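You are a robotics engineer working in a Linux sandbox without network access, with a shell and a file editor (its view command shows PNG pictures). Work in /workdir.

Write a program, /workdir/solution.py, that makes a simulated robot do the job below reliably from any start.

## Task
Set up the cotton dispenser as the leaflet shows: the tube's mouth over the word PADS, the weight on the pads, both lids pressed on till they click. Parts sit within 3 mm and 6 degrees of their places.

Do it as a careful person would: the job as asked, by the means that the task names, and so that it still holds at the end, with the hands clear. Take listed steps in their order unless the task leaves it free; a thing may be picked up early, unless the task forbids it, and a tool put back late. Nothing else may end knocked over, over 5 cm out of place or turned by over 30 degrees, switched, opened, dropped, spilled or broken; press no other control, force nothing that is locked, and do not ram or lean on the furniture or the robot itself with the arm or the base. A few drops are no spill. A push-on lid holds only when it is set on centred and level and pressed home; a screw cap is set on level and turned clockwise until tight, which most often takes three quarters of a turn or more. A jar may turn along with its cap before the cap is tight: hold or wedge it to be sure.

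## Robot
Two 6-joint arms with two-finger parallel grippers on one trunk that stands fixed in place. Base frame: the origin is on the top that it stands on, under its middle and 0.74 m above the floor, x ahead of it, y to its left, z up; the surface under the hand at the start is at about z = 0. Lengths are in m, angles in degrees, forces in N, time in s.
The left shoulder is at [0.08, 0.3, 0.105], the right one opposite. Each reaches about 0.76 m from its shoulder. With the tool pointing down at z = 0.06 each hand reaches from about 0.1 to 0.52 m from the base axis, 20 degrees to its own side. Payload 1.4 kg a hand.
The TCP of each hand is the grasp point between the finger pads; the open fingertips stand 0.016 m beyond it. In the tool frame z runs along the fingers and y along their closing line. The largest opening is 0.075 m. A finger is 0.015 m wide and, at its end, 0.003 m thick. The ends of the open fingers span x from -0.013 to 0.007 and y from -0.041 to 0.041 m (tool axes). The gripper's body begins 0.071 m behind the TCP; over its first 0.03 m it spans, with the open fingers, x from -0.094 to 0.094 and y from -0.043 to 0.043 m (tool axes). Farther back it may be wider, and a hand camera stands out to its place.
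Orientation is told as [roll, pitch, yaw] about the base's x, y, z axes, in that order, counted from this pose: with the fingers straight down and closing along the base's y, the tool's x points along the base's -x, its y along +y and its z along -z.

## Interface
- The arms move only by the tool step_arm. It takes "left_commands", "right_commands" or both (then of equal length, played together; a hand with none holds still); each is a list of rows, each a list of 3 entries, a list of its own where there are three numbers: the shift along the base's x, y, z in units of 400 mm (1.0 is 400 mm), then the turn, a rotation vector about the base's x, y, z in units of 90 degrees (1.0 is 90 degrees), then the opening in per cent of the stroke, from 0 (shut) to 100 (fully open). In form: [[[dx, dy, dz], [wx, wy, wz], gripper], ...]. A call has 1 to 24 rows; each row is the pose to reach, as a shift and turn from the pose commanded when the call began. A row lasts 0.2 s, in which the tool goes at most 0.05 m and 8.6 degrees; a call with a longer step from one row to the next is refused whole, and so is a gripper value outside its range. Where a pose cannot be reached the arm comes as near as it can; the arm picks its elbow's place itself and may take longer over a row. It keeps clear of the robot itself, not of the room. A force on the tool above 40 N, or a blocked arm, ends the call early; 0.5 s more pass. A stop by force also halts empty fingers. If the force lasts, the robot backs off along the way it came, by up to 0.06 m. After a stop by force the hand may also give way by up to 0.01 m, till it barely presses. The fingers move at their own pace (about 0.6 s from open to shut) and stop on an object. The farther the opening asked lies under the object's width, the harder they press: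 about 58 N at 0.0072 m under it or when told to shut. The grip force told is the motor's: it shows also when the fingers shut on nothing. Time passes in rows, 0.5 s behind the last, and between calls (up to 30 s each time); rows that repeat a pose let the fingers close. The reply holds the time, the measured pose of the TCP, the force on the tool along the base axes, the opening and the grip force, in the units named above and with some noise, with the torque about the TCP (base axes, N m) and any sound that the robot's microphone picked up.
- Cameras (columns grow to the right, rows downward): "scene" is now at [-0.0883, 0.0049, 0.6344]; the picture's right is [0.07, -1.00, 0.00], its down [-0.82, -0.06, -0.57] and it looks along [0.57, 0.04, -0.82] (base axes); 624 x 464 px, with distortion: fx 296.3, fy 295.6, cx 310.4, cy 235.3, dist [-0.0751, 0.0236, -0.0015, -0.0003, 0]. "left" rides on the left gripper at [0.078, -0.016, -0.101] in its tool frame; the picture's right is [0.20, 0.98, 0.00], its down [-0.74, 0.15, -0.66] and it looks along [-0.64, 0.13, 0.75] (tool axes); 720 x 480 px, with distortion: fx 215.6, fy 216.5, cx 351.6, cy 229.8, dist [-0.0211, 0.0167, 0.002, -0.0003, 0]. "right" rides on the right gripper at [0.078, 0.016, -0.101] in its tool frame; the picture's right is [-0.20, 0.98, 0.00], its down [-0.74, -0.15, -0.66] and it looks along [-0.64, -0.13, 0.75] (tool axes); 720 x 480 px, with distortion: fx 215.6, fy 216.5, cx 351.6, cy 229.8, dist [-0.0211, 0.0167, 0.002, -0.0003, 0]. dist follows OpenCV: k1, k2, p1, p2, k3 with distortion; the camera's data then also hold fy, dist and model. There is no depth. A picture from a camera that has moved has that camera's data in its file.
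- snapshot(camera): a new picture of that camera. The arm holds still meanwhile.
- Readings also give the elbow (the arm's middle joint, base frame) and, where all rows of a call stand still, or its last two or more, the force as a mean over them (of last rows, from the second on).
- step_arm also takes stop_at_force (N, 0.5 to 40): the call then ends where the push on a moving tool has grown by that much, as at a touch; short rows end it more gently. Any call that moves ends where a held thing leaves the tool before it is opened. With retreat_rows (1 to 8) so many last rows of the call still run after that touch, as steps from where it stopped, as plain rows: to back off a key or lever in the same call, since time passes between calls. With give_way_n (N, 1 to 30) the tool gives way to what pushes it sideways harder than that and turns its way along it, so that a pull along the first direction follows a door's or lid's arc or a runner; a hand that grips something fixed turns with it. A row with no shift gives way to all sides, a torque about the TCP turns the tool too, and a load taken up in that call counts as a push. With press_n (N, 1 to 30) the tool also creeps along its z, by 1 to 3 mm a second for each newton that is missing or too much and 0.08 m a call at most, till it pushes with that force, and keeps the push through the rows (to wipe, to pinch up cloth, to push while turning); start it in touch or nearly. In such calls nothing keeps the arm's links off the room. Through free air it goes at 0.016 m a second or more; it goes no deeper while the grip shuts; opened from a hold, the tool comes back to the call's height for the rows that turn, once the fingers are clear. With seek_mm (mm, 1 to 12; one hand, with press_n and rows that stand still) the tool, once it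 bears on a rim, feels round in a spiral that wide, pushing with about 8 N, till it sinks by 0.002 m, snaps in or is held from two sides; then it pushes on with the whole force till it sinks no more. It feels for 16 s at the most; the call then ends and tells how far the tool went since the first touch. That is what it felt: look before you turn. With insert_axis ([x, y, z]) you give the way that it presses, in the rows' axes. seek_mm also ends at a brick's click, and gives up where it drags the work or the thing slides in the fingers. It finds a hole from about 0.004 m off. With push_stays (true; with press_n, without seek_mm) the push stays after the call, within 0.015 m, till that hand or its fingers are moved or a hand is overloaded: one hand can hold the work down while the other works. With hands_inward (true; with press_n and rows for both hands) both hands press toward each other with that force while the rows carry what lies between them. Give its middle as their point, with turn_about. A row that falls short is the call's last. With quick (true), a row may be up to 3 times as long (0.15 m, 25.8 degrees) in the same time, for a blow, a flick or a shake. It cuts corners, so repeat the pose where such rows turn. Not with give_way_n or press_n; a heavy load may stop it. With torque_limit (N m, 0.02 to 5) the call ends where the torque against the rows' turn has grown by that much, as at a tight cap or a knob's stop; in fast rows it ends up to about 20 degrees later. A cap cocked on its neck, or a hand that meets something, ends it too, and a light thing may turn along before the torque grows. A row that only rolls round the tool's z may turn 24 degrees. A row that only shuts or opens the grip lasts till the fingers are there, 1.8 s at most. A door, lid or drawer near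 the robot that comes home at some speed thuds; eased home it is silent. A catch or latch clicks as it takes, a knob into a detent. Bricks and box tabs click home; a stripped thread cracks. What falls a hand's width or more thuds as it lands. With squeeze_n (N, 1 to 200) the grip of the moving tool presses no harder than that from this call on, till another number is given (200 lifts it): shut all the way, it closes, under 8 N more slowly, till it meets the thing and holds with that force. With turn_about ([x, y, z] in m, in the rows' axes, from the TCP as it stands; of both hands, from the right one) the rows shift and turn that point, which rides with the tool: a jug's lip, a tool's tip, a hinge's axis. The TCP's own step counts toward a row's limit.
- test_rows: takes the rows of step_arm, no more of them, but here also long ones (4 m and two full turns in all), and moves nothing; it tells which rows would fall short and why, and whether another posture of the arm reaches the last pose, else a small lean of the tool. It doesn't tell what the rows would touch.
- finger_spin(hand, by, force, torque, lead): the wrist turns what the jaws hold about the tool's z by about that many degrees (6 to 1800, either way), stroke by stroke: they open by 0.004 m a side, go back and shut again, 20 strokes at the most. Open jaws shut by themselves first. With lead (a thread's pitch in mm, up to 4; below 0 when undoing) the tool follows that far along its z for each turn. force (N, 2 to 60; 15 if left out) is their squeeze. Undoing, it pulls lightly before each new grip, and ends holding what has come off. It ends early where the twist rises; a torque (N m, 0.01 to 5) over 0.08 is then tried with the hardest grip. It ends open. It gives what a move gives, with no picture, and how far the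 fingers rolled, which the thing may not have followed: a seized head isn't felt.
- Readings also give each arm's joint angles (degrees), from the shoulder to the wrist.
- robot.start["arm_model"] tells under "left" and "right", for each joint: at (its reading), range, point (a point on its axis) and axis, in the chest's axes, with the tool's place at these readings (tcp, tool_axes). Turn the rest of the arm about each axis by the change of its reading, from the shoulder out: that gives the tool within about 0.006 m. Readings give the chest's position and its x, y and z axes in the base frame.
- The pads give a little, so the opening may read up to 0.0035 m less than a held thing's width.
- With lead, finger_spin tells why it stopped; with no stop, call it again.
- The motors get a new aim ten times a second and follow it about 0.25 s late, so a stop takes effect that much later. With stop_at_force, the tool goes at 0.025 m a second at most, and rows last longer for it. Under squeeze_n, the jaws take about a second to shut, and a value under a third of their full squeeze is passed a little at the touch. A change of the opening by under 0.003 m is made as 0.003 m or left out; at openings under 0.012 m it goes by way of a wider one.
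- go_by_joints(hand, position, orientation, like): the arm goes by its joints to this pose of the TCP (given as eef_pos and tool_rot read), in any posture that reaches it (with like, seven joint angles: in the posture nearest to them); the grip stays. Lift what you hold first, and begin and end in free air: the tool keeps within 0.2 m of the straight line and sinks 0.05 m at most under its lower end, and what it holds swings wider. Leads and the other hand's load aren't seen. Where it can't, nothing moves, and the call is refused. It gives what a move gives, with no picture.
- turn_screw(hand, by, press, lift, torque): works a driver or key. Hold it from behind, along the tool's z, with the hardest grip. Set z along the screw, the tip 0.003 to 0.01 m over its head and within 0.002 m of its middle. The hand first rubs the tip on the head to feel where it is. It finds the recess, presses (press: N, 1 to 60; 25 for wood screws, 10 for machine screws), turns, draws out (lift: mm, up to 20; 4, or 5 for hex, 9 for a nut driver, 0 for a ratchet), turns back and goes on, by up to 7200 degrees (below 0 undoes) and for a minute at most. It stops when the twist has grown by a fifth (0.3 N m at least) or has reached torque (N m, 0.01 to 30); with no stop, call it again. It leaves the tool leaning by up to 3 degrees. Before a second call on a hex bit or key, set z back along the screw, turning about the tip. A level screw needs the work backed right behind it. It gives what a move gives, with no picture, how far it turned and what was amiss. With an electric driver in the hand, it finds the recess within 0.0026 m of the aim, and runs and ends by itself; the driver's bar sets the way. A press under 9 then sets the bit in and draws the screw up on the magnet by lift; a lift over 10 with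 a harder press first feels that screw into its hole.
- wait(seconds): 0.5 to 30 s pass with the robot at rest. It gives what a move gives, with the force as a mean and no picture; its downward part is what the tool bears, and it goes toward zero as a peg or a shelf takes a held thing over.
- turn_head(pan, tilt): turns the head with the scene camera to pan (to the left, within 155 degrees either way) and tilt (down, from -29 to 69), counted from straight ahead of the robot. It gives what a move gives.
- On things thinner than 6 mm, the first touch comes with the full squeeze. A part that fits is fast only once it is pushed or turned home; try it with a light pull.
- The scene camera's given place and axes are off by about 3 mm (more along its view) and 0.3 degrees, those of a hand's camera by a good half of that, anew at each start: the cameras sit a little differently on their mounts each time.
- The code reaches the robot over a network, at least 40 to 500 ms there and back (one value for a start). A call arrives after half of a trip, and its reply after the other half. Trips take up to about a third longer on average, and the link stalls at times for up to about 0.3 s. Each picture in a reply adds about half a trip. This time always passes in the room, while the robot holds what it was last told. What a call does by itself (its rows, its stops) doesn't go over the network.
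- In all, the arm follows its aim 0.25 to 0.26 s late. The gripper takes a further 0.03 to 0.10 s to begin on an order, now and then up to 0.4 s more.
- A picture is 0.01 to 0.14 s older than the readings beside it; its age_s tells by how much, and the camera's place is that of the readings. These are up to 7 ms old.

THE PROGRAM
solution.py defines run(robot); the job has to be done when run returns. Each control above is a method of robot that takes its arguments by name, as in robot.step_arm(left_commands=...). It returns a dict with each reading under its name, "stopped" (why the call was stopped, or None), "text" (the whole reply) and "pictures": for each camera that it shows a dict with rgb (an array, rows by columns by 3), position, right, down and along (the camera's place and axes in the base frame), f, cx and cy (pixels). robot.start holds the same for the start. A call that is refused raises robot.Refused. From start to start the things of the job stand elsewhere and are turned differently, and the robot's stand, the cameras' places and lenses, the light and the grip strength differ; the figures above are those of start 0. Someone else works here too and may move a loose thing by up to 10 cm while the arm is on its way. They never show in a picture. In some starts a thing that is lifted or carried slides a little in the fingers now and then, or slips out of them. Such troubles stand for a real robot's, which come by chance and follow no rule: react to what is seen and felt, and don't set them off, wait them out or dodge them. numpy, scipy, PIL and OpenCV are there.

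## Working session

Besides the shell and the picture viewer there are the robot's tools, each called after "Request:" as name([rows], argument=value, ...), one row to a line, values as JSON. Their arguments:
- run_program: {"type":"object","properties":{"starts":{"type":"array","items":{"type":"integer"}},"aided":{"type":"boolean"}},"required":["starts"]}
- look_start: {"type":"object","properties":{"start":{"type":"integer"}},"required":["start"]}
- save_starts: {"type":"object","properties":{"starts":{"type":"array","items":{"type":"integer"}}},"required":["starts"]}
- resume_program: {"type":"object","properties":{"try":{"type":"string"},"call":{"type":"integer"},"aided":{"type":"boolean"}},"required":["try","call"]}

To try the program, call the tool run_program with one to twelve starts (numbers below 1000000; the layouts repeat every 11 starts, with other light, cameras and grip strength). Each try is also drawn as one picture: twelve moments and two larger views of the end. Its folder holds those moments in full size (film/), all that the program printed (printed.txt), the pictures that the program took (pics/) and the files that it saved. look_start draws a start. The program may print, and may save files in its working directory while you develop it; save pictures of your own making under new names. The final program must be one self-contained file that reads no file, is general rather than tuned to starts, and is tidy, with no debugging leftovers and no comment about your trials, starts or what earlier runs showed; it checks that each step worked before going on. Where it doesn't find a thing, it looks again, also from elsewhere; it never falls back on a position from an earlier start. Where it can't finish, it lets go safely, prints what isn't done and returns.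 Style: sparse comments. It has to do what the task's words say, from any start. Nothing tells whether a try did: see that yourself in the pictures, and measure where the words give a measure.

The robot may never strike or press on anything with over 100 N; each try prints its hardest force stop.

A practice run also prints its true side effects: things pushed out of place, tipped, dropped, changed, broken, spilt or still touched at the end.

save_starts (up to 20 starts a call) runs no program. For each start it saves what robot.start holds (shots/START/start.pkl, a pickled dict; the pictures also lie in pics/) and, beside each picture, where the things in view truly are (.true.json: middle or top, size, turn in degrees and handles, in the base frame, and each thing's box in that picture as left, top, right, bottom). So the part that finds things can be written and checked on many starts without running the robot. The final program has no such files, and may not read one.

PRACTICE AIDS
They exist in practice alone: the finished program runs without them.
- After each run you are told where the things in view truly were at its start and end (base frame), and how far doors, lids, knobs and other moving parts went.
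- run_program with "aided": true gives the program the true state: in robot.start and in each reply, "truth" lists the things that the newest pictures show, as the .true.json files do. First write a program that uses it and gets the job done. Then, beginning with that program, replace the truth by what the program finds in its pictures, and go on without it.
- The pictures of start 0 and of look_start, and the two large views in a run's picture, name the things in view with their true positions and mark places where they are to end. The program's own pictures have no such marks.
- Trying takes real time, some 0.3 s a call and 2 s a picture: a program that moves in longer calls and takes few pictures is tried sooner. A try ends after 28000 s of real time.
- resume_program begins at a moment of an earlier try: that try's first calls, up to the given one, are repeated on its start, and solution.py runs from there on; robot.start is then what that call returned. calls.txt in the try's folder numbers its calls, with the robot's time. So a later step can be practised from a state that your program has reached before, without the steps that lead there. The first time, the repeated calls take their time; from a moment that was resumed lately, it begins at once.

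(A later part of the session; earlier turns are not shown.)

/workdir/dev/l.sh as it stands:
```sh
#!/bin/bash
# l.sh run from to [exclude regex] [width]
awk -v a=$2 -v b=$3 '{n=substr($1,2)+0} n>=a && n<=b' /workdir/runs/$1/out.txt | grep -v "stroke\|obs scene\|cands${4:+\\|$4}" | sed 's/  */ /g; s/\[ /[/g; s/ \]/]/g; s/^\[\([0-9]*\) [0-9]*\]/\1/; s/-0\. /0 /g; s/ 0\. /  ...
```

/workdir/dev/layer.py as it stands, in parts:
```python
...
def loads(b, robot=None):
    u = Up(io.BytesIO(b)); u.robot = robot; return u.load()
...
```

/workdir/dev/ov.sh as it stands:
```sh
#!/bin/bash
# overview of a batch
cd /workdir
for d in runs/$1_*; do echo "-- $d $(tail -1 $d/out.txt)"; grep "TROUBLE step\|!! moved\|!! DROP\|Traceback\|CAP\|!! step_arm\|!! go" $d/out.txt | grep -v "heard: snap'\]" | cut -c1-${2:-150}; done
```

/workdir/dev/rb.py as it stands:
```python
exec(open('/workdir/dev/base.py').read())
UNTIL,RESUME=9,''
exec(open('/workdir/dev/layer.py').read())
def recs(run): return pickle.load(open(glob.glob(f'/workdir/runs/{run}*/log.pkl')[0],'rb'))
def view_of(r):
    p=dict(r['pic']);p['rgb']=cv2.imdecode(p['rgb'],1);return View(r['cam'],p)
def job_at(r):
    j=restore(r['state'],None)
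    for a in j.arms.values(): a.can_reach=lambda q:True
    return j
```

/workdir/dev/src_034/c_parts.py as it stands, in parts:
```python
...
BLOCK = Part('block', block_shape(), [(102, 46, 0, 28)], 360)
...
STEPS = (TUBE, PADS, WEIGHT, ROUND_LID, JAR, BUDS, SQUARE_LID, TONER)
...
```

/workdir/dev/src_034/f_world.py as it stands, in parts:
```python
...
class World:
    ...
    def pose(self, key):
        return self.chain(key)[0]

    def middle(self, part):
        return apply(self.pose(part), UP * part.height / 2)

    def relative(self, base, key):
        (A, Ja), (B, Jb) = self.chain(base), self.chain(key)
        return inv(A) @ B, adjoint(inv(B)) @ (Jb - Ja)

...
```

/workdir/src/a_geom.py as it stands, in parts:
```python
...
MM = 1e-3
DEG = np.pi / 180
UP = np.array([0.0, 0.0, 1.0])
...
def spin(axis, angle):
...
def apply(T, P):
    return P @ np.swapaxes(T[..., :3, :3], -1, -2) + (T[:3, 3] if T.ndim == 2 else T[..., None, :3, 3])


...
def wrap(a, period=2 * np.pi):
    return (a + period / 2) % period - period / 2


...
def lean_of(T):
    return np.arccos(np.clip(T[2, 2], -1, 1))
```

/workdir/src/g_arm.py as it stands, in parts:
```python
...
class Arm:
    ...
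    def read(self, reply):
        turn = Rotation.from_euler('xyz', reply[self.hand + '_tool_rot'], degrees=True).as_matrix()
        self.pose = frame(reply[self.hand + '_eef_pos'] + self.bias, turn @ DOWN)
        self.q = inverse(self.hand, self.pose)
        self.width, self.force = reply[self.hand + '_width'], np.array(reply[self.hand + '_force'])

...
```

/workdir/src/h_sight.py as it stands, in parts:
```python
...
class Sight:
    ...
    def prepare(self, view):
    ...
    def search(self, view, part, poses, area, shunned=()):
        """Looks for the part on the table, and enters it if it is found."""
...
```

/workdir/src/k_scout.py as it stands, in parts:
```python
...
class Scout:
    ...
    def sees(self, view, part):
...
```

```bash
cd /workdir; dev/ov.sh 035 170; n=$(grep -m1 "held thing left" runs/035_start84/out.txt | sed 's/\[\([0-9]*\).*/\1/'); dev/l.sh 035_start84 $((n-3)) $((n+110)) 'obs [a-z]* \(block\|toner\|bud\|square\)' 150 | head -120
```

```text
-- runs/035_start73 [447 886] END real 1203s
[138 321] !! step_arm ["left hand out of reach, approached as far as the arm can: row 1 (row 1: the arm would meet the robot's body; short by 0.004 m and 1.0 degrees)"]
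-- runs/035_start84 [339 724] END real 1028s
[99 213] !! step_arm ["left hand out of reach, approached as far as the arm can: row 3 (row 3: the arm would meet the robot's body; short by 0.006 m and 1.0 degrees)"]
[101 215] !! step_arm ["left hand out of reach, approached as far as the arm can: row 3 (row 3: the arm would meet the robot's body; short by 0.005 m and 1.0 degrees)"]
[103 218] !! step_arm ["left hand out of reach, approached as far as the arm can: row 3 (row 3: the arm would meet the robot's body; short by 0.005 m and 1.0 degrees)"]
[104 219] TROUBLE step the left arm does not get close enough
[212 405] !! step_arm ['stopped in row 14 (right hand): the held thing left the tool; the commanded pose is now the measured one']
[212 405] TROUBLE step the right arm was stopped (stopped in row 14 (right hand): the held thing left the tool; the commanded pose is now the measured one)
[325 698] TROUBLE step the left arm finds no free way
-- runs/035_start86 [422 737] END real 1045s
[73 175] !! moved pad stack [0.269, 0.415, 0.033] [0.177, 0.393, 0.033] tilt 0 yaw -114.0 -112.0
[75 176] TROUBLE step the pad stack is not where it was
[270 482] TROUBLE step the jar does not go into the block
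-- runs/035_start89 [301 525] END real 828s
-- runs/035_start90 [339 652] END real 954s
-- runs/035_start91 [323 606] END real 932s
-- runs/035_start92 [474 888] END real 1244s
[237 444] TROUBLE step the jar does not go into the block
[303 576] TROUBLE step the jar does not go into the block
-- runs/035_start93 [321 684] END real 949s
-- runs/035_start94 [313 597] END real 894s
[165 334] !! moved jar [0.385, -0.144, 0.044] [0.377, -0.202, 0.044] tilt 0 yaw -80.0 -80.0
[166 334] TROUBLE step the jar is not where it was
-- runs/035_start95 [422 745] END real 1063s
[84 187] !! moved pad stack [0.443, 0.526, 0.033] [0.378, 0.567, 0.033] tilt 0 yaw -89.0 -89.0
[85 187] TROUBLE step the pad stack is not where it was
-- runs/035_start96 [381 637] END real 973s
-- runs/035_start97 [329 653] END real 923s
209 grip (0, 30) width 47.5 27.4
210 follow right to [55. 16. 2. -52. -30. -44.] miss [-0.1 0.57 0.23 0.11 0.01 0.04] mm [0. -1.4 -6.] F [0.6 1.4 -0.8]
210 == insert jar real 656s
212 !! step_arm ['stopped in row 14 (right hand): the held thing left the tool; the commanded pose is now the measured one']
212 !! width 0.0475 0.0122 0.2
212 TROUBLE insert the right arm was stopped (stopped in row 14 (right hand): the held thing left the tool; the commanded pose is now the measured one
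212 TROUBLE step the right arm was stopped (stopped in row 14 (right hand): the held thing left the tool; the commanded pose is now the measured one)
212 == recover None real 659s
213 !! width 0.0122 0.0 4.6
214 !! width 0.0122 0.0 5.0
215 follow right to [62. 3. -9. -35. -6. -15.] miss [-0.09 -0.4 0.07 -0.22 0.09 0.04] mm [0.2 -0.5 2.7] F [-0.1 -0.9 -0.6]
216 grip (0.075,) width 74.9 0.1
218 follow right to [-1. -38. -9. -49. 1. -0.] miss [-0.58 -0.03 -0.64 0.87 1.17 -0.09] mm [-2.8 1.2 0.5] F [-0.2 -2.4 0.5]
218 == step jar real 667s
220 search scene jar True 16.8s err [5. -2.3 -4.3] 2.4
220 grip (0.075,) width 74.9 0.1
222 follow right to [71. 6. -5. -14. 2. -2.] miss [-0.29 -0.21 0.58 0.21 -0.05 -0.69] mm [0.1 -3.2 -1.6] F [-0.8 -1.5 -2.5]
223 obs right jar True q0.57 s27 n102 q0.56 s4 n102 d [-1.8 5.8 -0.3 2.7 0.2 -0.8] err [3. 3.1 -4.8] -0.4
223 == pick jar real 720s
224 grip (0.07200000000000001,) width 71.6 0.0
226 follow right to [-1. -39. -9. -50. 0 0.] miss [-0.52 -0.67 -1.22 0.2 -0.25 0.4] mm [-9.3 -3. 9.4] F [-1.7 0.9 2.7]
228 follow left to [-48. 20. 7. -15. -17. 59.] miss [-0.55 -0.45 1.27 -0.41 -0.39 0.16] mm [-6.1 1. -1.8] F [-1.5 1.7 -0.8]
229 obs left jar True q0.45 s10 n78 q0.43 s6 n71 d [-0.4 -1.9 1.4 0 0.8 0.7] err [2.9 2.2 -3.9] 0.1
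230 follow left to [-48. 24. 12. -23. -17. 59.] miss [-0.27 0.12 0.58 -0.69 0.22 0.] mm [-1.4 0.3 -3.4] F [1.8 -2.2 -0.8]
231 obs left jar True q0.45 s34 n65 q0.47 s4 n67 d [-1.1 -0.7 1.3 0 0.2 0.6] err [1.8 1.4 -3.2] 0.6
231 trim [0.88 -0.86 -1.58 -0.34 0.08 0.84] -> [0.88 -0.86 -1.58 -0.34 0.08 0.84]
231 lower rest [-0.61 0.57 1.58 0.09 -0.3 -0.84]
233 grip (0, 30) width 47.7 27.6
234 follow left to [-48. 21. 5. -14. -17. 59.] miss [-0.17 0.22 0.58 -0.44 -0.03 -0.05] mm [-1.6 0.4 -3.3] F [1.1 0.3 -0.7]
234 == set_down jar real 747s
236 follow left to [-37. 33. -12. -19. 0 40.] miss [-0.23 0.22 0.51 -0.47 -0.2 0.45] mm [-1.8 -1.5 -3.5] F [0.7 -1. -0.5]
237 obs left jar True q0.54 s6 n52 q0.64 s1 n53 d [-0.4 0.3 2. 0.8 -0.1 0.] err [1.9 -0.8 0.8] -0.6
238 follow left to [-37. 33. -6. -25. 0 38.] miss [-0.28 -0.03 0.85 -0.3 0.04 -0.07] mm [-3.5 0.6 -3.1] F [-0.4 0.2 -1.3]
238 lower rest [-3.44 0.76 0.62 0.4 0.35 -0.23]
239 grip (0.0717,) width 71.6 0.1
240 follow left to [-37. 31. -15. -14. 0 38.] miss [-0.08 -0.29 0.32 0.1 0.01 0.08] mm [-1.7 0.6 0.6] F [-0.1 -0.7 -0.1]
242 grip (0.075,) width 74.7 0.1
244 follow left to [-43. 5. -3. -15. -1. 0.] miss [-0.56 -0.19 0.08 0.1 0.04 0.13] mm [-2.7 -1.5 0.5] F [0.1 -1.2 1.]
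245 obs left jar True q0.39 s6 n102 q0.56 s35 n102 d [1.8 -4.4 -11.8 -3.8 -2.2 1.] err [4.9 -3.4 -9.7] -2.4
245 obs left jar True q0.55 s1 n102 d [0.6 -0.5 -1.3 -0.5 -0.7 0.2] err [5.5 -3.6 -10.2] 2.8
245 == pick jar real 782s
246 grip (0.07200000000000001,) width 71.8 0.0
248 follow left to [0. -38. -9. -49. 0 -0.] miss [0.38 -0.18 -1.03 0.92 0.4 -0.41] mm [-5.2 2.9 3.4] F [0.1 -2.2 -0.8]
251 follow right to [62. 25. -5. -24. 3. 113.] miss [0.47 0.05 0.81 0.39 -0.36 -0.12] mm [-4.6 -3.6 -4.4] F [-2.2 -4.7 -4.1]
252 obs right jar True q0.48 s22 n70 q0.59 s14 n71 d [-11.1 4.8 1. -0.1 1.2 -0.2] err [-5. 0.8 -10.1] 2.5
253 follow right to [63. 27. 2. -33. 4. 111.] miss [0.04 -0.11 0.25 -0.1 -0.46 -0.35] mm [0.6 -1.4 -0.2] F [0.6 0.8 1.2]
254 obs right jar True q0.41 s9 n66 q0.45 s4 n65 d [0.6 -0.2 0.5 -0.2 -0.6 0.3] err [-4.6 1. -9.6] 2.7
257 trim [0.28 3.16 -4.85 0.89 -0.73 0.65] -> [-1.01 -0.72 -5.3 0.07 -0.04 0.19]
258 bow 0.87 push 0 moved [0.02 0.51 0.04 0 0.01 0.1] F [1. 2.7 1.1]
258 lower rest [0.97 0.95 1.66 0.14 -0.07 -0.08]
260 grip (0, 30) width 48.1 26.6
261 follow right to [63. 25. -5. -24. 4. 112.] miss [-0.09 -0.01 1.07 -0.12 -0.06 0.03] mm [-1.3 -4.4 -5.2] F [-1. -3.4 -3.5]
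261 == set_down jar real 819s
264 follow right to [45. 39. -23. -18. 2. -49.] miss [0.31 -0.58 1.57 -0.66 -0.01 0.62] mm [-4.3 -1.5 -2.6] F [-1.8 -0.6 -0.9]
265 obs right jar True q0.51 s6 n52 q0.53 s14 n58 d [0. -1.8 0.8 -0.1 0.2 -1.] err [9.8 -1.5 -9.6] 0.5
266 follow right to [45. 40. -20. -23. 2. -49.] miss [0.19 0.66 -0.05 0.19 -0.01 -0.05] mm [-2. 0 -4.4] F [1.5 1.5 -0.9]
266 lower rest [-2.02 -0.14 -0.39 -0.57 0.56 0.13]
267 grip (0.0721,) width 72.0 0.1
268 follow right to [45. 40. -31. -12. 2. -49.] miss [0.13 0.38 -0.07 -0.23 -0.07 -0.03] mm [0.2 1.3 -2.5] F [3. 2.1 0.2]
269 grip (0.075,) width 74.7 0.1
271 follow right to [-2. -38. -9. -49. 2. -0.] miss [-1.65 -0.28 -0.7 1.07 1.54 -0.2] mm [-4.8 -1.8 0.9] F [-1.2 -3. 0.2]
273 follow left to [-47. 12. -10. -14. -2. -3.] miss [-0.51 -0.39 0.46 0.39 0.01 -0.01] mm [-4.6 0.7 0.] F [1. 0.1 0.8]
274 obs left jar True q0.23 s3 n99 q0.66 s29 n100 d [-7.7 2.2 -2.8 4.6 4.3 4.7] err [6.1 -2.7 -6.6] 0.5
274 == pick jar real 881s
275 grip (0.07200000000000001,) width 72.0 0.1
277 follow left to [0 -39. -8. -49. 1. -0.] miss [-0.12 -0.5 -0.21 0.51 0.82 -0.06] mm [-4.5 1.9 1.] F [0.2 -1.8 -4.4]
280 follow right to [77. 9. 34. -59. -35. 107.] miss [0.12 -0.07 0.48 -0.14 -0.41 0.17] mm [-0.4 -1.8 -1.] F [0.4 -4.1 -1.2]
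281 obs right jar True q0.59 s31 n55 q0.70 s9 n56 d [-2.4 3.5 3.6 -0.2 -0.2 -1.4] err [3.4 3. -5.] -0.8
282 follow right to [78. 15. 35. -66. -35. 104.] miss [0.04 0.03 0.51 0.1 0.03 -0.09] mm [-1. -3. -2.7] F [1.2 -3.7 -1.]
283 obs right jar True q0.55 s3 n47 q0.55 s1 n47 d [-0.4 0.4 0.5 -0.1 -0.3 -0.1] err [3. 3.3 -5.] -0.9
284 trim [0.33 4.22 -3.38 1.05 -0.68 -0.04] -> [0.5 -0.3 -3.93 0.1 -0.64 -0.32]
285 bow 0.78 push 0 moved [-0.05 0.9 0.06 -0.13 0.03 0.1] F [0.1 0.4 -1.5]
285 lower rest [-0.28 -0.05 -1.4 -0.3 0.7 0.34]
287 grip (0, 30) width 47.7 29.7
288 follow right to [78. 10. 30. -55. -35. 105.] miss [-0.09 0.45 0.01 0.56 0 0.19] mm [0.1 -2.1 -3.2] F [1.2 1.3 -1.2]
288 == set_down jar real 921s
291 follow right to [48. -4. 38. -93. -2. -6.] miss [0.63 -0.21 -0.14 1.01 -0.64 0.08] mm [-3.6 0.1 -0.7] F [0.6 1.7 -0.5]
292 obs right jar True q0.29 s5 n92 q0.36 s5 n94 d [1.5 0.4 -1.8 2.2 -2.1 1.2] err [6. 2.7 -1.] 0.7
293 follow right to [49. 0 37. -93. -3. -8.] miss [0.57 -0.04 0.43 0.15 -0.34 -0.01] mm [-4.1 0.3 -3.2] F [0.4 0.3 0.]
293 lower rest [-6.45 0.27 -0.14 -0.63 0.32 0.56]
294 grip (0.0717,) width 71.6 0.0
295 follow right to [49. -3. 29. -82. -2. -8.] miss [0.16 0.38 -0.05 -0.64 0.09 0.08] mm [0.5 2.7 -0.4] F [-0.3 -0.5 -2.3]
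296 grip (0.075,) width 74.7 0.1
298 follow right to [1. -39. -9. -50. 0 1.] miss [0.84 -0.55 -0.76 0.03 0.09 0.53] mm [-6.7 3.1 6.7] F [-1. 2.4 3.3]
300 follow left to [-44. 18. -18. -13. -1. 2.] miss [-0.16 0 1.03 -0.18 -0.08 0.47] mm [-2.9 0.6 -4.5] F [-0.4 0.9 -2.]
301 obs left jar False q0.11 s2 n100 q0.10 s1 n100 d [0. 0 0. 0 0. 0.] err [1.5 2.2 -0.] 1.6
301 obs left jar True q0.59 s3 n79 d [-0.4 -2.5 -2. -0.1 -1.1 -3.2] err [4.4 -0.8 -1.1] -6.9
301 search left jar True 5.6s err [4.4 -0.8 -1.1] -6.9
302 grip (0.075,) width 74.7 0.0
304 follow left to [0 -38. -8. -50. 1. -1.] miss [-0.36 -0.38 -0.37 0.46 1.33 -0.57] mm [-4.1 2.9 1.8] F [-0.9 0.1 1.5]
306 follow right to [46. 20. -22. -16. 3. 1.] miss [-0.07 0.53 -0.31 0.24 -0.05 -0.12] mm [0.8 0.1 -2.] F [-1.4 -1.9 -2.6]
307 obs right jar True q0.66 s8 n79 q0.70 s2 n79 d [0.4 2.3 -0.6 0.2 -0.2 -1.2] err [4.7 1.6 -1.6] 9.0
307 == pick jar real 974s
308 grip (0.07200000000000001,) width 74.7 0.1
310 follow right to [0. -38. -9. -50. 0 -0.] miss [0.39 -0.17 -0.54 0.03 -0.31 -0.37] mm [-3.1 0.9 4.] F [-0.7 -0.1 3.8]
312 follow left to [-43. -8. 42. -93. -3. 1.] miss [0.1 0.12 -0.29 -0.1 0.12 0.09] mm [1.9 -0.3 1.7] F [-0.7 -0.2 0.4]
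313 obs left jar True q0.45 s12 n51 q0.49 s12 n58 d [6.7 -9.1 2.1 -0.5 -0.2 3.8] err [11. -6.5 -1.3] -0.3
314 follow left to [-45. -2. 47. -105. 2. 4.] miss [-0.17 -0.15 -0.15 -0.06 0.16 0.26] mm [0. -1.4 2.2] F [1. -0.6 0.1]
315 obs left jar True q0.43 s17 n50 q0.46 s5 n51 d [-1.5 -0.3 -1.3 -0.2 0.3 -3.1] err [9.3 -6.8 -1.5] -11.7
315 trim [-0.86 1.12 -10.14 -0.77 -0.56 -3.11] -> [-0.86 1.12 -10.14 -0.77 -0.56 -3.11]
316 bow 1.57 push 0 moved [-0.13 1.4 0.03 -0.09 0.08 0.01] F [2.3 -1.5 0.1]
316 lower rest [0.52 -1.62 0.52 0.73 0.43 3.07]
318 grip (0, 30) width 48.1 28.6
319 follow left to [-45. -5. 40. -92. 2. 4.] miss [0.03 0.48 0.49 0.94 -0.09 -0.03] mm [-3.4 3.4 -9.8] F [2.4 0.1 -2.]
319 == set_down jar real 997s
320 short: left hand would fall short: row 7 (row 7: joint 4 at its end (1 is at the shoulder); short by 0.057 m and 236.0 degrees; another posture of
321 short: left hand would fall short: row 7 (row 7: joint 4 at its end (1 is at the shoulder); short by 0.057 m and 236.0 degrees; another posture of
322 short: left hand would fall short: row 7, 8 (row 7: joint 4 at its end (1 is at the shoulder); short by 0.048 m and 215.0 degrees; another posture
```

View /workdir/runs/035_start84/film.png

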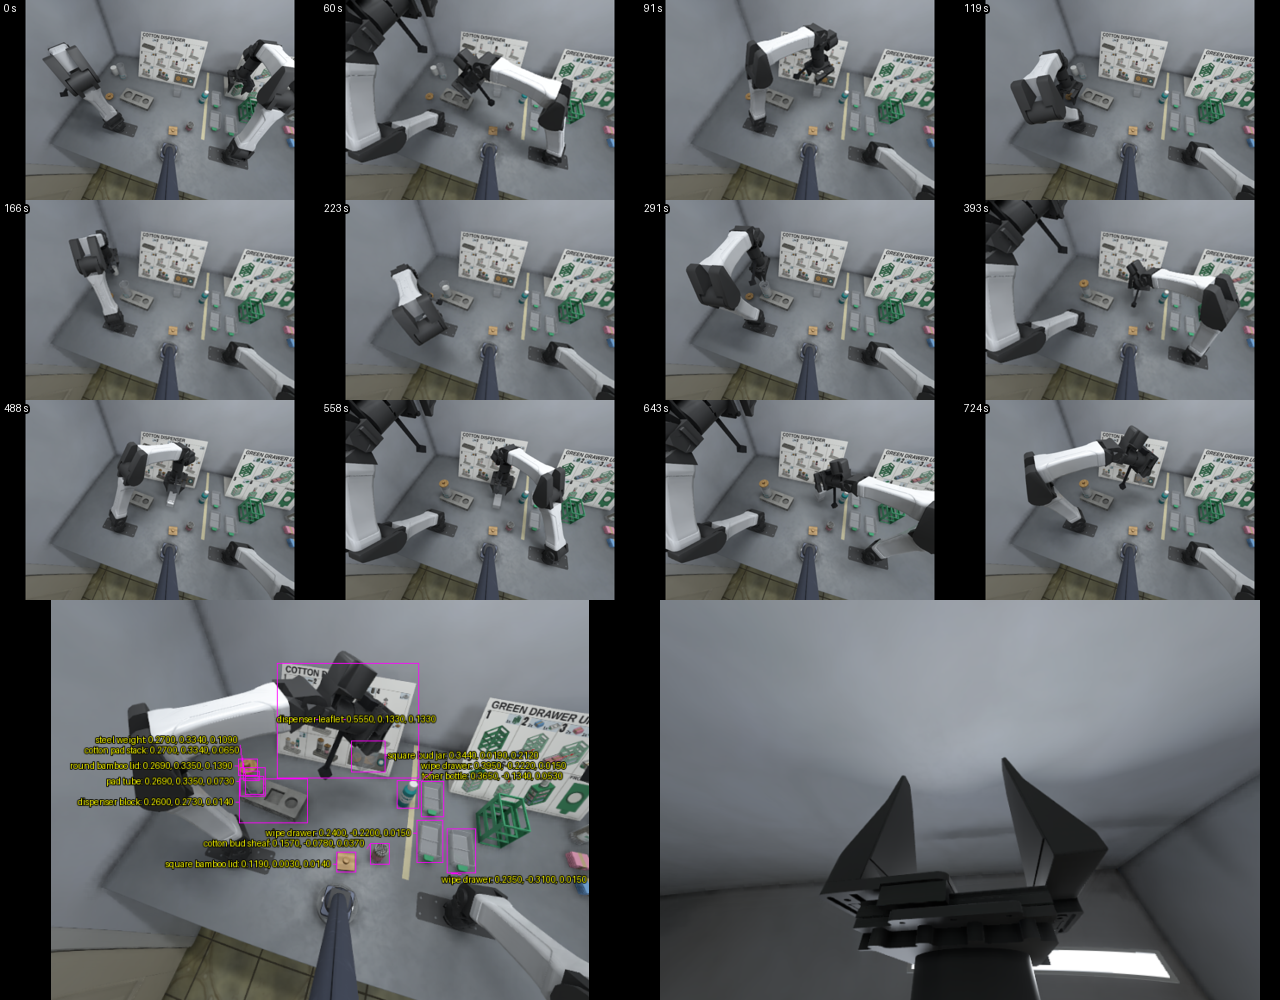

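```bash
cd /workdir && cat dev/o6.py; cat > dev/t1.py <<'E'
# true vs believed pose of a part in each picture of a run: t1.py run part from to
exec(open('/workdir/dev/rb.py').read())
part=next(p for p in STEPS if p.name.startswith(sys.argv[2]))
for r in recs(sys.argv[1]):
    if r['kind']=='pic' and int(sys.argv[3])<=r['n']<=int(sys.argv[4]):
        j=job_at(r);t=loads(r['truth']).get(part)
        s='%d %s true %s tilt %s yaw %s z %s%s'%(r['n'],r['cam'],t['centre'],t['tilt'],t['yaw'],t['foot_top_z'],'' if t['n']==r['n'] else ' (old)')
        if part in j.world.value:
            T=j.world.pose(part);s+='  | believed before %s lean %.0f axis %s %s'%((j.world.middle(part)*1000).round(),lean_of(T)/DEG,T[:3,2],j.world.parent[part] if not isinstance(j.world.parent[part],Part) else 'home')
        print(s)
E
python dev/t1.py 035_start84 jar 208 340; dev/l.sh 035_start84 319 340 zz 200
```

```text
# enhanced crops with per-sample trust
exec(open('dev/rb.py').read())
tiles=[];C={};size=int(sys.argv[1])
for a in sys.argv[3:]:
    run,n,k=a.split(':');n=int(n);run=run.replace('_','_start');R=C[run]=C.get(run) or pickle.load(open(f'runs/{run}/log.pkl','rb'))
    r=next(r for r in R if r['kind']=='pic' and r['n']==n);j=job_at(r);v=j.sight.prepare(view_of(r))
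    p=next(p for p in ALLP if p.name.startswith(k));j.scout.sees(v,BLOCK)
    M,H=j.world.relative(v.name,p);sc=j.sight.screens(v,p)
    f=v.fit(p.shape,M,H@j.world.cov@H.T+4*MODEL_ERROR+j.scout.slack(p),sc)
    E=v.outline(p.shape,f.pose,sc);uv,_,nrm,_,_=v.trace(E,f.pose);off,tr,_=v.match(E,f.pose,2)
    lo=np.maximum(uv.min(0)-14,0).astype(int);hi=np.minimum(uv.max(0)+14,v.size).astype(int);s=size/(hi-lo).max()
    c=cv2.GaussianBlur(v.rgb,(0,0),.3)[lo[1]:hi[1],lo[0]:hi[0],::-1];m=np.median(c)
    im=cv2.resize(np.clip((c-c.min())/np.ptp(c)*255,0,255).astype(np.uint8),None,fx=s,fy=s,interpolation=cv2.INTER_CUBIC);ov=im.copy()
    for u,t,o,nn in zip(uv,tr,off,nrm): cv2.circle(ov,tuple(np.round(((u-lo+.5)*s-.5)*8).astype(int)),12,(0,int(255*t**.7),int(255*(1-t))),-1,cv2.LINE_AA,3)
    cv2.putText(ov,'q%.2f n%.1f l%.0f'%(f.quality,v.noise,v.level),(3,14),0,.5,(0,255,255));cv2.putText(im,a,(3,14),0,.5,(0,255,0));tiles+=[im,ov]
sheet(tiles,int(sys.argv[2]))
219 scene true [0.168, 0.02, 0.037] tilt 70 yaw -79.0 z [0.0, 0.075]
220 scene true [0.168, 0.02, 0.037] tilt 70 yaw -79.0 z [0.0, 0.075]
223 right true [0.168, 0.02, 0.037] tilt 70 yaw -79.0 z [0.0, 0.075]  | believed before [173.  18.  33.] lean 71 axis [-0.93 -0.16  0.33] None
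229 left true [0.168, 0.02, 0.037] tilt 70 yaw -79.0 z [0.0, 0.075]  | believed before [171.  23.  32.] lean 71 axis [-0.93 -0.16  0.33] None
231 left true [0.168, 0.02, 0.037] tilt 70 yaw -79.0 z [0.0, 0.075]  | believed before [171.  22.  33.] lean 70 axis [-0.93 -0.17  0.34] None
237 left true [0.315, 0.053, 0.048] tilt 89 yaw -90.0 z [0.023, 0.073]  | believed before [318.  53.  46.] lean 89 axis [-1.   -0.01  0.01] ('left', 'tool')
241 scene true [0.314, 0.056, 0.024] tilt 90 yaw -91.0 z [0.0, 0.048]  | believed before [317.  56.  25.] lean 90 axis [-1.    0.01  0.01] None
245 left true [0.314, 0.056, 0.024] tilt 90 yaw -91.0 z [0.0, 0.048]  | believed before [317.  58.  27.] lean 86 axis [-1.    0.03  0.06] None
252 right true [0.314, 0.056, 0.024] tilt 90 yaw -91.0 z [0.0, 0.048]  | believed before [320.  52.  14.] lean 91 axis [ 1.   -0.01 -0.01] None
254 right true [0.314, 0.056, 0.024] tilt 90 yaw -91.0 z [0.0, 0.048]  | believed before [309.  57.  14.] lean 92 axis [ 1.   -0.01 -0.03] None
265 right true [0.306, 0.015, 0.056] tilt 92 yaw 90.0 z [0.03, 0.082]  | believed before [316.  14.  46.] lean 90 axis [-1.   -0.02  0.01] ('right', 'tool')
269 scene true [0.306, 0.018, 0.024] tilt 90 yaw 93.0 z [0.0, 0.048]  | believed before [318.  15.  24.] lean 89 axis [-1.   -0.    0.01] None
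274 left true [0.306, 0.018, 0.024] tilt 90 yaw 93.0 z [0.0, 0.048]  | believed before [320.  16.  17.] lean 98 axis [-0.99 -0.   -0.14] None
281 right true [0.306, 0.018, 0.024] tilt 90 yaw 93.0 z [0.0, 0.048]  | believed before [312.  15.  17.] lean 94 axis [-0.99 -0.08 -0.07] None
283 right true [0.306, 0.018, 0.024] tilt 90 yaw 93.0 z [0.0, 0.048]  | believed before [309.  21.  19.] lean 94 axis [-1.   -0.05 -0.07] None
292 right true [0.348, 0.011, 0.066] tilt 173 yaw -44.0 z [0.019, 0.113]  | believed before [356.  14.  67.] lean 1 axis [0.   0.02 1.  ] ('right', 'tool')
296 scene true [0.352, 0.013, 0.044] tilt 180 yaw -46.0 z [0.0, 0.088]  | believed before [354.  15.  44.] lean 0 axis [0. 0. 1.] None
301 left true [0.352, 0.013, 0.044] tilt 180 yaw -46.0 z [0.0, 0.088]  | believed before [354.  15.  44.] lean 0 axis [0. 0. 1.] None
307 right true [0.352, 0.013, 0.044] tilt 180 yaw -46.0 z [0.0, 0.088]  | believed before [356.  12.  43.] lean 179 axis [ 0.02 -0.   -1.  ] None
313 left true [0.352, 0.013, 0.044] tilt 180 yaw -46.0 z [0.0, 0.088]  | believed before [357.  15.  42.] lean 179 axis [ 0.02  0.   -1.  ] None
315 left true [0.352, 0.013, 0.044] tilt 180 yaw -46.0 z [0.0, 0.088]  | believed before [363.   6.  43.] lean 179 axis [ 0.02  0.   -1.  ] None
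319 follow left to [-45. -5. 40. -92. 2. 4.] miss [0.03 0.48 0.49 0.94 -0.09 -0.03] mm [-3.4 3.4 -9.8] F [2.4 0.1 -2.]
319 == set_down jar real 997s
320 short: left hand would fall short: row 7 (row 7: joint 4 at its end (1 is at the shoulder); short by 0.057 m and 236.0 degrees; another posture of the arm reaches the last pose)
321 short: left hand would fall short: row 7 (row 7: joint 4 at its end (1 is at the shoulder); short by 0.057 m and 236.0 degrees; another posture of the arm reaches the last pose)
322 short: left hand would fall short: row 7, 8 (row 7: joint 4 at its end (1 is at the shoulder); short by 0.048 m and 215.0 degrees; another posture of the arm reaches the last po
323 short: left hand would fall short: row 7, 8 (row 7: joint 4 at its end (1 is at the shoulder); short by 0.048 m and 215.0 degrees; another posture of the arm reaches the last po
324 short: left hand would fall short: row 7 (row 7: joint 4 at its end (1 is at the shoulder); short by 0.068 m and 227.0 degrees; another posture of the arm reaches the last pose)
325 short: left hand would fall short: row 7, 8 (row 7: joint 4 at its end (1 is at the shoulder); short by 0.057 m and 204.0 degrees; another posture of the arm reaches the last po
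325 TROUBLE set_down the left arm finds no free way
325 TROUBLE step the left arm finds no free way
325 == recover None real 1001s
327 follow left to [-45. -6. 37. -86. 2. 4.] miss [0.02 0.35 0.29 0.37 0.03 0.03] mm [-1.4 1.7 -5.6] F [1.4 -1.3 -0.4]
327 TROUBLE recover no arm reaches the place
327 == recover None real 1004s
329 follow left to [-45. -7. 34. -82. 2. 4.] miss [0.1 0.1 0.49 -0.2 -0.11 -0.02] mm [-0.6 1.2 -3.7] F [0.8 -0.5 -1.3]
329 TROUBLE recover no arm reaches the place
329 == recover None real 1008s
331 follow left to [-45. -8. 30. -77. 2. 4.] miss [-0.16 0.02 0.11 0.27 0.06 -0.04] mm [-1.5 0.2 -1.8] F [2. -0.5 -1.]
331 TROUBLE recover no arm reaches the place
331 == recover None real 1012s
333 follow left to [-45. -8. 26. -72. 2. 4.] miss [0.05 0.18 0.05 -0.03 -0.03 -0.07] mm [0.3 0.1 -1.5] F [1. -0.3 -1.3]
333 TROUBLE recover no arm reaches the place
333 == recover None real 1015s
335 follow left to [-45. -8. 21. -67. 2. 4.] miss [-0.01 0.11 -0.23 0.33 0.01 -0.03] mm [-0.1 0.1 0.] F [0.5 -0.2 -1.2]
335 TROUBLE recover no arm reaches the place
335 == recover None real 1019s
337 follow left to [-45. -8. 17. -63. 2. 4.] miss [0.05 -0.22 0.12 -0.01 -0.14 -0.04] mm [-0.5 0.5 0.6] F [0.3 1.6 -1.]
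337 TROUBLE recover no arm reaches the place
337 == recover None real 1024s
339 follow left to [-45. -8. 11. -58. 2. 4.] miss [0.04 0.07 -0.38 0.21 -0.02 -0.03] mm [0.4 -0.1 1.7] F [-1.1 1. -1.6]
339 TROUBLE recover no arm reaches the place
339 END real 1028s
```

```bash
cd /workdir && python - <<'E'
import pickle,numpy as np
E
n=$(grep -m1 "== insert jar" runs/035_start92/out.txt | sed 's/\[\([0-9]*\).*/\1/'); dev/l.sh 035_start92 $((n-9)) 238 'obs right block' 150 | head -90
```

```text
176 follow right to [13. -12. 39. -75. 29. 21.] miss [-0.05 -0.54 -0.41 0.8 0.08 -0.27] mm [-1.1 -0.2 4.] F [0.2 0 1.8]
177 obs right jar True q0.46 s6 n82 q0.48 s2 n82 d [1.1 0.9 0.1 -0.1 0.3 0.6] err [3.6 -0.2 -0.1] 1.0
178 follow right to [14. -7. 46. -87. 30. 22.] miss [0.11 -0.04 0.11 -0.57 -0.01 -0.33] mm [0.8 1.1 0.9] F [-1.5 0.4 -0.4]
179 obs right jar True q0.46 s1 n63 q0.48 s0 n63 d [-0.2 -0.4 -0.2 0.1 -0.1 -0.] err [3.6 -0.2 -0.1] 1.1
180 trim [-1.06 -1.77 -7.18 0.1 -1.08 0.05] -> [0.34 -0.01 -5.39 0.33 -1.21 0.16]
181 bow 1.01 push 0 moved [-0.05 1.18 -0.04 0.07 0.02 0.03] F [1.3 0.4 0.3]
181 lower rest [-0.34 -0.35 -1.44 -0.4 1.48 -0.19]
183 grip (0, 30) width 47.6 27.3
184 follow right to [14. -9. 37. -74. 30. 22.] miss [-0.03 1.14 0.07 0.13 0.06 0.11] mm [-0.4 -0.2 -7.4] F [1.5 -0.1 -0.8]
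184 == insert jar real 644s
186 follow right to [40. 48. -43. -24. 51. 63.] miss [-0.07 1.46 -1.45 0.82 -0.35 0.19] mm [2.6 0.3 -6.3] F [4.7 3.2 0.3]
187 obs right jar True q0.50 s1 n91 q0.53 s2 n86 d [-0.2 0.9 -0.1 0.4 0.5 -0.3] err [3.4 3.1 -2.1] 0.6
191 trim [-1.52 -0.98 -5.93 0.94 -1.28 0.29] -> [0.39 -0.28 0.22 0.7 -1.25 -0.04]
192 obs right jar True q0.44 s0 n91 q0.44 s0 n91 d [-0.1 0.1 0 0.1 0 -0.1] err [3.7 2.9 -2.3] -0.2
193 follow right to [40. 46. -37. -27. 51. 63.] miss [-0.03 0.06 0.74 0.07 -0.22 -0.39] mm [-1.6 -2.2 -4.8] F [4.7 1.9 0.6]
195 trim [2.66 3.4 -1.05 0.86 -0.86 0.33] -> [0.19 -0.38 -2.14 0.03 -0.22 -0.02]
196 obs right jar True q0.49 s0 n91 q0.51 s0 n91 d [-0.1 0.1 0 0.2 0.1 -0.] err [3.6 4. -1.5] 0.1
197 follow right to [40. 46. -38. -26. 51. 64.] miss [-0.01 0.39 0.14 0.86 0.11 0.16] mm [-2.7 -2.1 -4.6] F [-1.2 -2.1 -2.2]
202 trim [4.37 3.44 -0.74 0.85 -1.12 -0.11] -> [0.55 0.1 -2.78 0.19 -0.9 0.36]
203 obs right jar True q0.47 s0 n91 q0.48 s0 n91 d [0 0.1 0 0.1 0 -0.] err [3.5 3.5 -2.3] 0.6
206 trim [1.09 -0.11 -2.79 0.16 -1.17 0.28] -> [-0.23 0.12 -2.3 0.29 -0.48 0.22]
207 obs right jar True q0.49 s0 n91 q0.51 s0 n91 d [0 0 0. 0.1 0 -0.] err [3.5 3.5 -1.8] 0.7
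207 trim [-0.22 -0.08 -2.26 0.26 -0.72 0.19] -> [-0.22 -0.08 -2.26 0.26 -0.72 0.19]
208 bow 0.88 push 0 moved [-0.02 0.25 0.45 -0.47 -0.09 -0.12] F [-1.7 -1.8 -0.9]
209 bow 0.74 push 0 moved [-0.02 0.01 0 0.01 0.01 0.03] F [1.2 0.8 -0.1]
210 bow 0.98 push 0 moved [-0.03 -0.02 0.06 -0.12 -0.02 -0.1] F [-3.4 -2.5 -1.4]
210 lower rest [1.27 -0.31 3.22 -0.26 0.65 -0.42]
211 follow right to [40. 47. -41. -25. 51. 63.] miss [-0.02 -0.14 0.8 -0.59 0.13 0.14] mm [-0.2 -0.1 -2.3] F [-7.6 -4.2 -5.]
213 follow right to [40. 46. -41. -24. 51. 63.] miss [-0.04 -0.17 0.04 0.24 0.02 -0.16] mm [-0.7 -0.9 1.1] F [4.6 2.8 2.1]
214 obs right jar True q0.55 s0 n91 q0.56 s0 n91 d [0 0 0. 0 0. 0.] err [3.4 3.9 -1.6] -0.2
215 follow right to [40. 46. -38. -27. 51. 63.] miss [-0.05 0.16 0.15 -0.09 -0.03 -0.07] mm [0.2 -0.4 -2.1] F [3. 1.5 -0.4]
216 trim [0.31 0.78 -3.83 0.38 -0.48 0.09] -> [-0.21 0.1 -4.1 0.02 -0.34 -0.22]
217 obs right jar True q0.53 s0 n91 q0.53 s0 n91 d [0. 0 0 0 0 0.] err [4. 4. -1.4] 0.2
217 trim [0.2 0.37 -3.69 0.12 -0.52 -0.26] -> [0.2 0.37 -3.69 0.12 -0.52 -0.26]
218 bow 1.05 push 0 moved [-0.01 0.39 0.45 -0.36 -0.03 -0.06] F [-2.3 -0.9 -1.7]
219 bow 0.76 push 0 moved [0.05 0.04 -0.04 0.05 0.01 0.07] F [3.2 0.8 1.5]
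220 bow 0.99 push 0 moved [-0.1 -0.05 0.13 -0.19 -0.03 -0.15] F [-3.3 -2.1 -1.6]
220 lower rest [0.28 -0.86 3.28 -0.13 0.52 0.1]
221 follow right to [40. 47. -42. -24. 51. 64.] miss [0 0.02 -0.32 -0.14 0.06 0.03] mm [1. 1. 1.7] F [-7.5 -5. -5.1]
223 follow right to [40. 46. -41. -24. 51. 63.] miss [-0.06 0.46 -0.68 0.25 -0.02 -0.07] mm [1.4 0.4 -0.6] F [1.6 0.2 -0.3]
224 obs right jar True q0.53 s0 n91 q0.53 s0 n91 d [0 0 0 0 0 -0.] err [3.5 3.4 -1.6] 0.8
225 follow right to [40. 45. -37. -27. 51. 63.] miss [-0.13 -0.34 0.98 -0.77 0.01 -0.04] mm [0.6 -0.9 -1.6] F [-2.3 -1.9 -2.8]
228 trim [-0.07 1.29 -4.06 0.2 -0.31 0.13] -> [0.19 -0.29 -5.57 -0.37 -0.34 -0.4]
229 obs right jar True q0.49 s0 n91 q0.51 s0 n91 d [0. 0 0 0 0 0.] err [3.5 3.7 -1.5] 0.4
232 trim [0.75 -0.62 -5.59 -0.32 -0.54 -0.52] -> [-0.14 0.02 -5.53 -0.22 -0.37 -0.25]
233 obs right jar True q0.53 s0 n91 q0.53 s0 n91 d [0 0 0 0 0 0.] err [3.7 3.4 -1.6] 0.3
233 trim [0.51 -0.16 -5.48 -0.11 -0.55 -0.37] -> [0.51 -0.16 -5.48 -0.11 -0.55 -0.37]
234 bow 1.25 push 0 moved [0.03 0.53 0.58 -0.49 -0.09 -0.09] F [0. 0.8 -1.3]
235 bow 0.75 push 0 moved [0 0.17 -0.27 0.24 0.04 0.11] F [-0.5 -0.3 -0.4]
236 bow 0.98 push 0 moved [0 0.03 0.11 -0.18 0.1 -0.08] F [-7.3 -4.8 -3.8]
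236 lower rest [-0.76 0.43 2.76 0.14 0.62 0.37]
237 follow right to [40. 46. -40. -25. 52. 64.] miss [0.01 -0.52 1.39 -0.9 -0.11 -0.16] mm [-0.7 -0.8 -2.2] F [-6.5 -4.4 -4.]
237 TROUBLE insert the jar does not go into the block
237 TROUBLE step the jar does not go into the block
237 == recover None real 755s
```

```bash
cd /workdir && for f in runs/03[02345]*/out.txt; do awk -v f=$f '/== insert/{p=$5" "$6; sub(/ real/,"",p); n0=substr($1,2)+0} /== true in block|TROUBLE insert/{ if(p!=""){n=substr($1,2)+0; if(n-n0>34 || /TROUBLE/) print f, p, n-n0, (/TROUBLE/?"TROUBLE":""); p=""} }' $f; done
```

```text
runs/030_start42/out.txt jar 70 TROUBLE
runs/030_start42/out.txt jar 55 TROUBLE
runs/030_start46/out.txt tube 45 
runs/030_start46/out.txt weight 39 
runs/030_start46/out.txt jar 47 
runs/030_start49/out.txt jar 36 
runs/032_start55/out.txt jar 37 
runs/032_start58/out.txt jar 44 
runs/032_start59/out.txt jar 37 
runs/032_start62/out.txt jar 38 
runs/032_start64/out.txt toner 35 
runs/032_start65/out.txt toner 14 TROUBLE
runs/033_start68/out.txt tube 46 
runs/033_start68/out.txt toner 35 
runs/033_start73/out.txt toner 43 
runs/033_start77/out.txt jar 42 
runs/034_start73/out.txt weight 37 
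runs/034_start73/out.txt jar 46 
runs/034_start73/out.txt toner 49 
runs/034_start74/out.txt jar 43 
runs/034_start80/out.txt jar 44 
runs/034_start80/out.txt toner 53 
runs/034_start81/out.txt jar 45 
runs/034_start81/out.txt toner 39 
runs/034_start83/out.txt jar 40 
runs/034_start83/out.txt toner 37 
runs/034_start84/out.txt jar 43 
runs/034_start86/out.txt tube 2 TROUBLE
runs/034_start87/out.txt jar 52 
runs/034_start88/out.txt jar 45 
runs/035_start73/out.txt jar 68 
runs/035_start73/out.txt bud sheaf 37 
runs/035_start73/out.txt toner 54 
runs/035_start84/out.txt jar 2 TROUBLE
runs/035_start86/out.txt jar 52 TROUBLE
runs/035_start91/out.txt jar 35 
runs/035_start92/out.txt jar 53 TROUBLE
runs/035_start92/out.txt jar 40 TROUBLE
runs/035_start95/out.txt toner 76 
runs/035_start96/out.txt square lid 38 
```

```bash
cd /workdir && cat > dev/j1.py <<'E'
# aiming error (true - believed, block frame) at the last picture before each try to enter
exec(open('/workdir/dev/rb.py').read())
import re
part=next(p for p in STEPS if p.name.startswith(sys.argv[1]))
rows=[]
for f in sorted(glob.glob('/workdir/runs/%s*/out.txt'%sys.argv[2])):
    run=f.split('/')[-2];on=False;pic=None;ev=[]
    for l in open(f):
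        if '== insert' in l: on=part.name in l;fresh=False;deep=False
        if '== step' in l or '== recover' in l: on=False
        if not on: continue
        n=int(l[1:].split()[0])
        if ' obs ' in l: pic=n;fresh=True
        m=re.search(r'lower rest \[([^\]]*)\]',l)
        if m and fresh and not deep:
            e=np.array(m.group(1).split(),float);ev.append((pic,e[2]<=2.5));fresh=False;deep=e[2]<=2.5
    if not ev: continue
    R={r['n']:r for r in recs(run) if r['kind']=='pic'}
    for pic,ok in ev:
        r=R[pic];j=job_at(r);t=loads(r['truth']);w=j.world;b=t[BLOCK]
        v=j.sight.prepare(view_of(r));j.scout.sees(v,BLOCK);j.scout.sees(v,part)
        tb=spin(2,-b['yaw']*DEG)@(np.array(t[part]['centre'])-b['centre'])+UP*.014
        M=w.relative(BLOCK,part)[0];eb=apply(M,UP*part.height/2);cam=w.relative(BLOCK,r['cam'])[0][:3,3]-part.seat[:3,3]
        a=j.arms[r['cam']]
        rows.append((run,pic,ok,(tb-eb)/MM,(tb-part.seat[:3,3])[:2]/MM,wrap((t[part]['yaw']-b['yaw'])*DEG,part.period)/DEG,t[part]['tilt'],cam/MM,a.q/DEG))
        print(run[:3],run[-2:],pic,'ok ' if ok else 'BAD','true-est',rows[-1][3].round(1),'true',rows[-1][4].round(1),'yaw %.0f tilt %d'%rows[-1][5:7],'cam',rows[-1][7].round(),r['cam'][0],rows[-1][8].round(),flush=True)
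pickle.dump(rows,open('/workdir/dev/j1_%s.pkl'%sys.argv[1],'wb'))
E
OMP_NUM_THREADS=1 timeout 560 python dev/j1.py jar '03[345]' | sed 's/  */ /g; s/\[ /[/g; s/ \]/]/g; s/\. / /g; s/\.\]/]/g'
```

```text
033 67 196 ok true-est [-0.1 0.4 0.7] true [-1.1 -0.2] yaw 1 tilt 1 cam [127 -17 139] r [49 36 -27 -38 14 25]
033 68 233 ok true-est [1.1 0.2 1.2] true [0.8 0.6] yaw 1 tilt 1 cam [126 -12 140] r [51 39 -36 -19 33 71]
033 69 198 ok true-est [-0.1 0 0.2] true [-1.4 0.2] yaw 0 tilt 2 cam [130 -15 108] r [56 43 -34 -54 27 30]
033 70 190 ok true-est [0.7 -0.8 1.5] true [-0.1 -0.2] yaw 0 tilt 2 cam [133 -14 94] r [40 47 -41 -24 51 64]
033 71 193 ok true-est [0.2 -0.5 -0.1] true [-1.3 0] yaw 0 tilt 1 cam [122 -16 153] r [55 37 -32 -32 14 27]
033 72 185 ok true-est [0.8 0.6 0.9] true [-0.3 0.2] yaw 0 tilt 0 cam [116 -15 148] r [48 38 -34 -33 19 29]
033 73 395 ok true-est [0 0.6 0.6] true [-1.4 1.1] yaw 1 tilt 1 cam [132 -11 117] r [69 46 -40 -51 11 5]
033 75 212 ok true-est [0.2 0.7 0.4] true [-0.2 1.4] yaw 1 tilt 1 cam [133 -12 130] r [43 44 -40 -27 33 52]
033 76 195 ok true-est [0.2 0.1 -0.1] true [-0.4 -0.3] yaw 0 tilt 1 cam [117 -16 161] r [61 35 -29 -28 11 26]
033 77 217 ok true-est [0.8 0 0.3] true [0.8 0.1] yaw 1 tilt 1 cam [122 -13 145] r [54 33 -23 -42 4 4]
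033 78 199 ok true-est [0.4 0.5 0.2] true [-0.3 1] yaw 1 tilt 1 cam [124 -15 139] r [49 37 -29 -37 15 25]
034 73 321 ok true-est [-0.1 0.5 0.8] true [-0.3 0.2] yaw 1 tilt 1 cam [132 -14 115] r [69 45 -37 -53 11 4]
034 74 247 ok true-est [0.4 0.7 0.8] true [0.5 2.1] yaw 1 tilt 1 cam [131 -12 131] r [51 40 -36 -18 35 65]
034 79 271 ok true-est [0.6 0.7 0.3] true [-0 1.1] yaw 1 tilt 0 cam [130 -14 146] r [52 40 -39 -17 32 70]
034 80 200 ok true-est [-0 -0.5 0.8] true [-1.4 -0.8] yaw 0 tilt 1 cam [127 -15 127] r [56 46 -44 -45 26 32]
034 81 200 ok true-est [1.6 0.4 1] true [0.7 1.6] yaw 2 tilt 1 cam [136 -10 97] r [40 53 -53 -16 53 67]
034 82 218 ok true-est [0.9 0.5 0.9] true [0.5 1.3] yaw 1 tilt 1 cam [123 -14 149] r [54 37 -30 -34 15 28]
034 83 230 ok true-est [-0.2 0.4 0.7] true [-1.3 0.1] yaw 1 tilt 1 cam [119 -15 149] r [47 39 -34 -34 20 29]
034 84 261 ok true-est [0.4 0.2 0.3] true [0.5 1.4] yaw 1 tilt 1 cam [135 -12 116] r [69 43 -35 -55 12 4]
034 85 207 ok true-est [-0.5 0.7 0.2] true [-0.1 1.3] yaw 1 tilt 1 cam [132 -14 132] r [51 39 -34 -19 36 65]
034 87 233 ok true-est [-0.3 1 0.2] true [-0.5 1.7] yaw 0 tilt 0 cam [119 -15 164] r [60 33 -27 -29 11 27]
034 88 234 ok true-est [0.9 0.6 0.7] true [-0.6 0.4] yaw 0 tilt 1 cam [122 -15 149] r [54 33 -23 -41 5 4]
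035 73 246 BAD true-est [0.4 1 1] true [-0.5 1.2] yaw 1 tilt 1 cam [131 -12 124] r [69 44 -39 -52 11 4]
035 73 277 ok true-est [0.5 0.8 1.2] true [-0.3 0.2] yaw 1 tilt 1 cam [131 -14 119] r [69 44 -38 -53 11 4]
035 86 232 BAD true-est [-2.2 0.2 -2.5] true [-3.3 0.9] yaw 0 tilt 0 cam [125 -14 127] r [43 41 -36 -31 34 52]
035 86 246 BAD true-est [-1.5 0.3 -2] true [-2.3 0.8] yaw 0 tilt 1 cam [126 -14 129] r [43 40 -34 -32 34 51]
035 86 266 BAD true-est [-0.8 0.2 -1.7] true [-1.3 0.6] yaw 0 tilt 1 cam [126 -14 128] r [43 41 -35 -31 34 52]
035 86 305 ok true-est [0.6 0.1 1.1] true [-0.3 0.4] yaw 0 tilt 1 cam [126 -13 128] r [43 43 -38 -28 34 52]
035 89 183 ok true-est [0.3 0.1 0.6] true [-0.1 0] yaw 1 tilt 0 cam [125 -16 142] r [49 36 -28 -37 14 25]
035 90 209 ok true-est [1.4 0.4 0.8] true [1.3 1.5] yaw 1 tilt 1 cam [127 -13 139] r [51 40 -38 -18 32 71]
035 91 191 ok true-est [0.1 0.1 0.7] true [-0.4 0.2] yaw 1 tilt 0 cam [133 -14 120] r [56 45 -39 -48 26 32]
035 92 207 BAD true-est [2.1 -1.1 1.7] true [2.1 -0.1] yaw -1 tilt 1 cam [138 -16 93] r [40 46 -38 -27 51 63]
035 92 217 BAD true-est [2.4 -1.7 1.3] true [2.6 -1.4] yaw 0 tilt 1 cam [138 -16 94] r [40 46 -38 -27 51 64]
035 92 233 BAD true-est [1.9 -1.3 1.5] true [1.7 -1] yaw 0 tilt 1 cam [138 -16 95] r [40 45 -38 -27 52 64]
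035 92 272 ok true-est [9.3 -2.9 6.3] true [8.5 -3] yaw 2 tilt 2 cam [137 -14 93] r [40 47 -39 -25 54 66]
035 92 338 ok true-est [0.6 0.3 0.5] true [0.3 0.7] yaw 1 tilt 1 cam [137 -12 109] r [40 50 -50 -18 52 65]
035 93 201 ok true-est [0.2 0.3 0.3] true [-1.3 0] yaw 1 tilt 1 cam [116 -14 149] r [55 38 -33 -32 14 28]
035 94 194 ok true-est [0 0.1 0.6] true [-1.3 0.1] yaw 0 tilt 0 cam [122 -16 160] r [48 38 -36 -32 19 29]
035 95 232 ok true-est [-0.7 0.3 -0.2] true [-1.3 0.1] yaw 1 tilt 1 cam [139 -17 117] r [69 43 -35 -54 11 4]
035 96 221 ok true-est [1 0.7 0.6] true [-0.1 1.3] yaw 0 tilt 1 cam [132 -14 129] r [52 38 -31 -22 35 64]
035 97 199 ok true-est [0.3 0.4 -0] true [-0.3 0.4] yaw 0 tilt 0 cam [133 -13 129] r [43 44 -39 -27 33 52]
```

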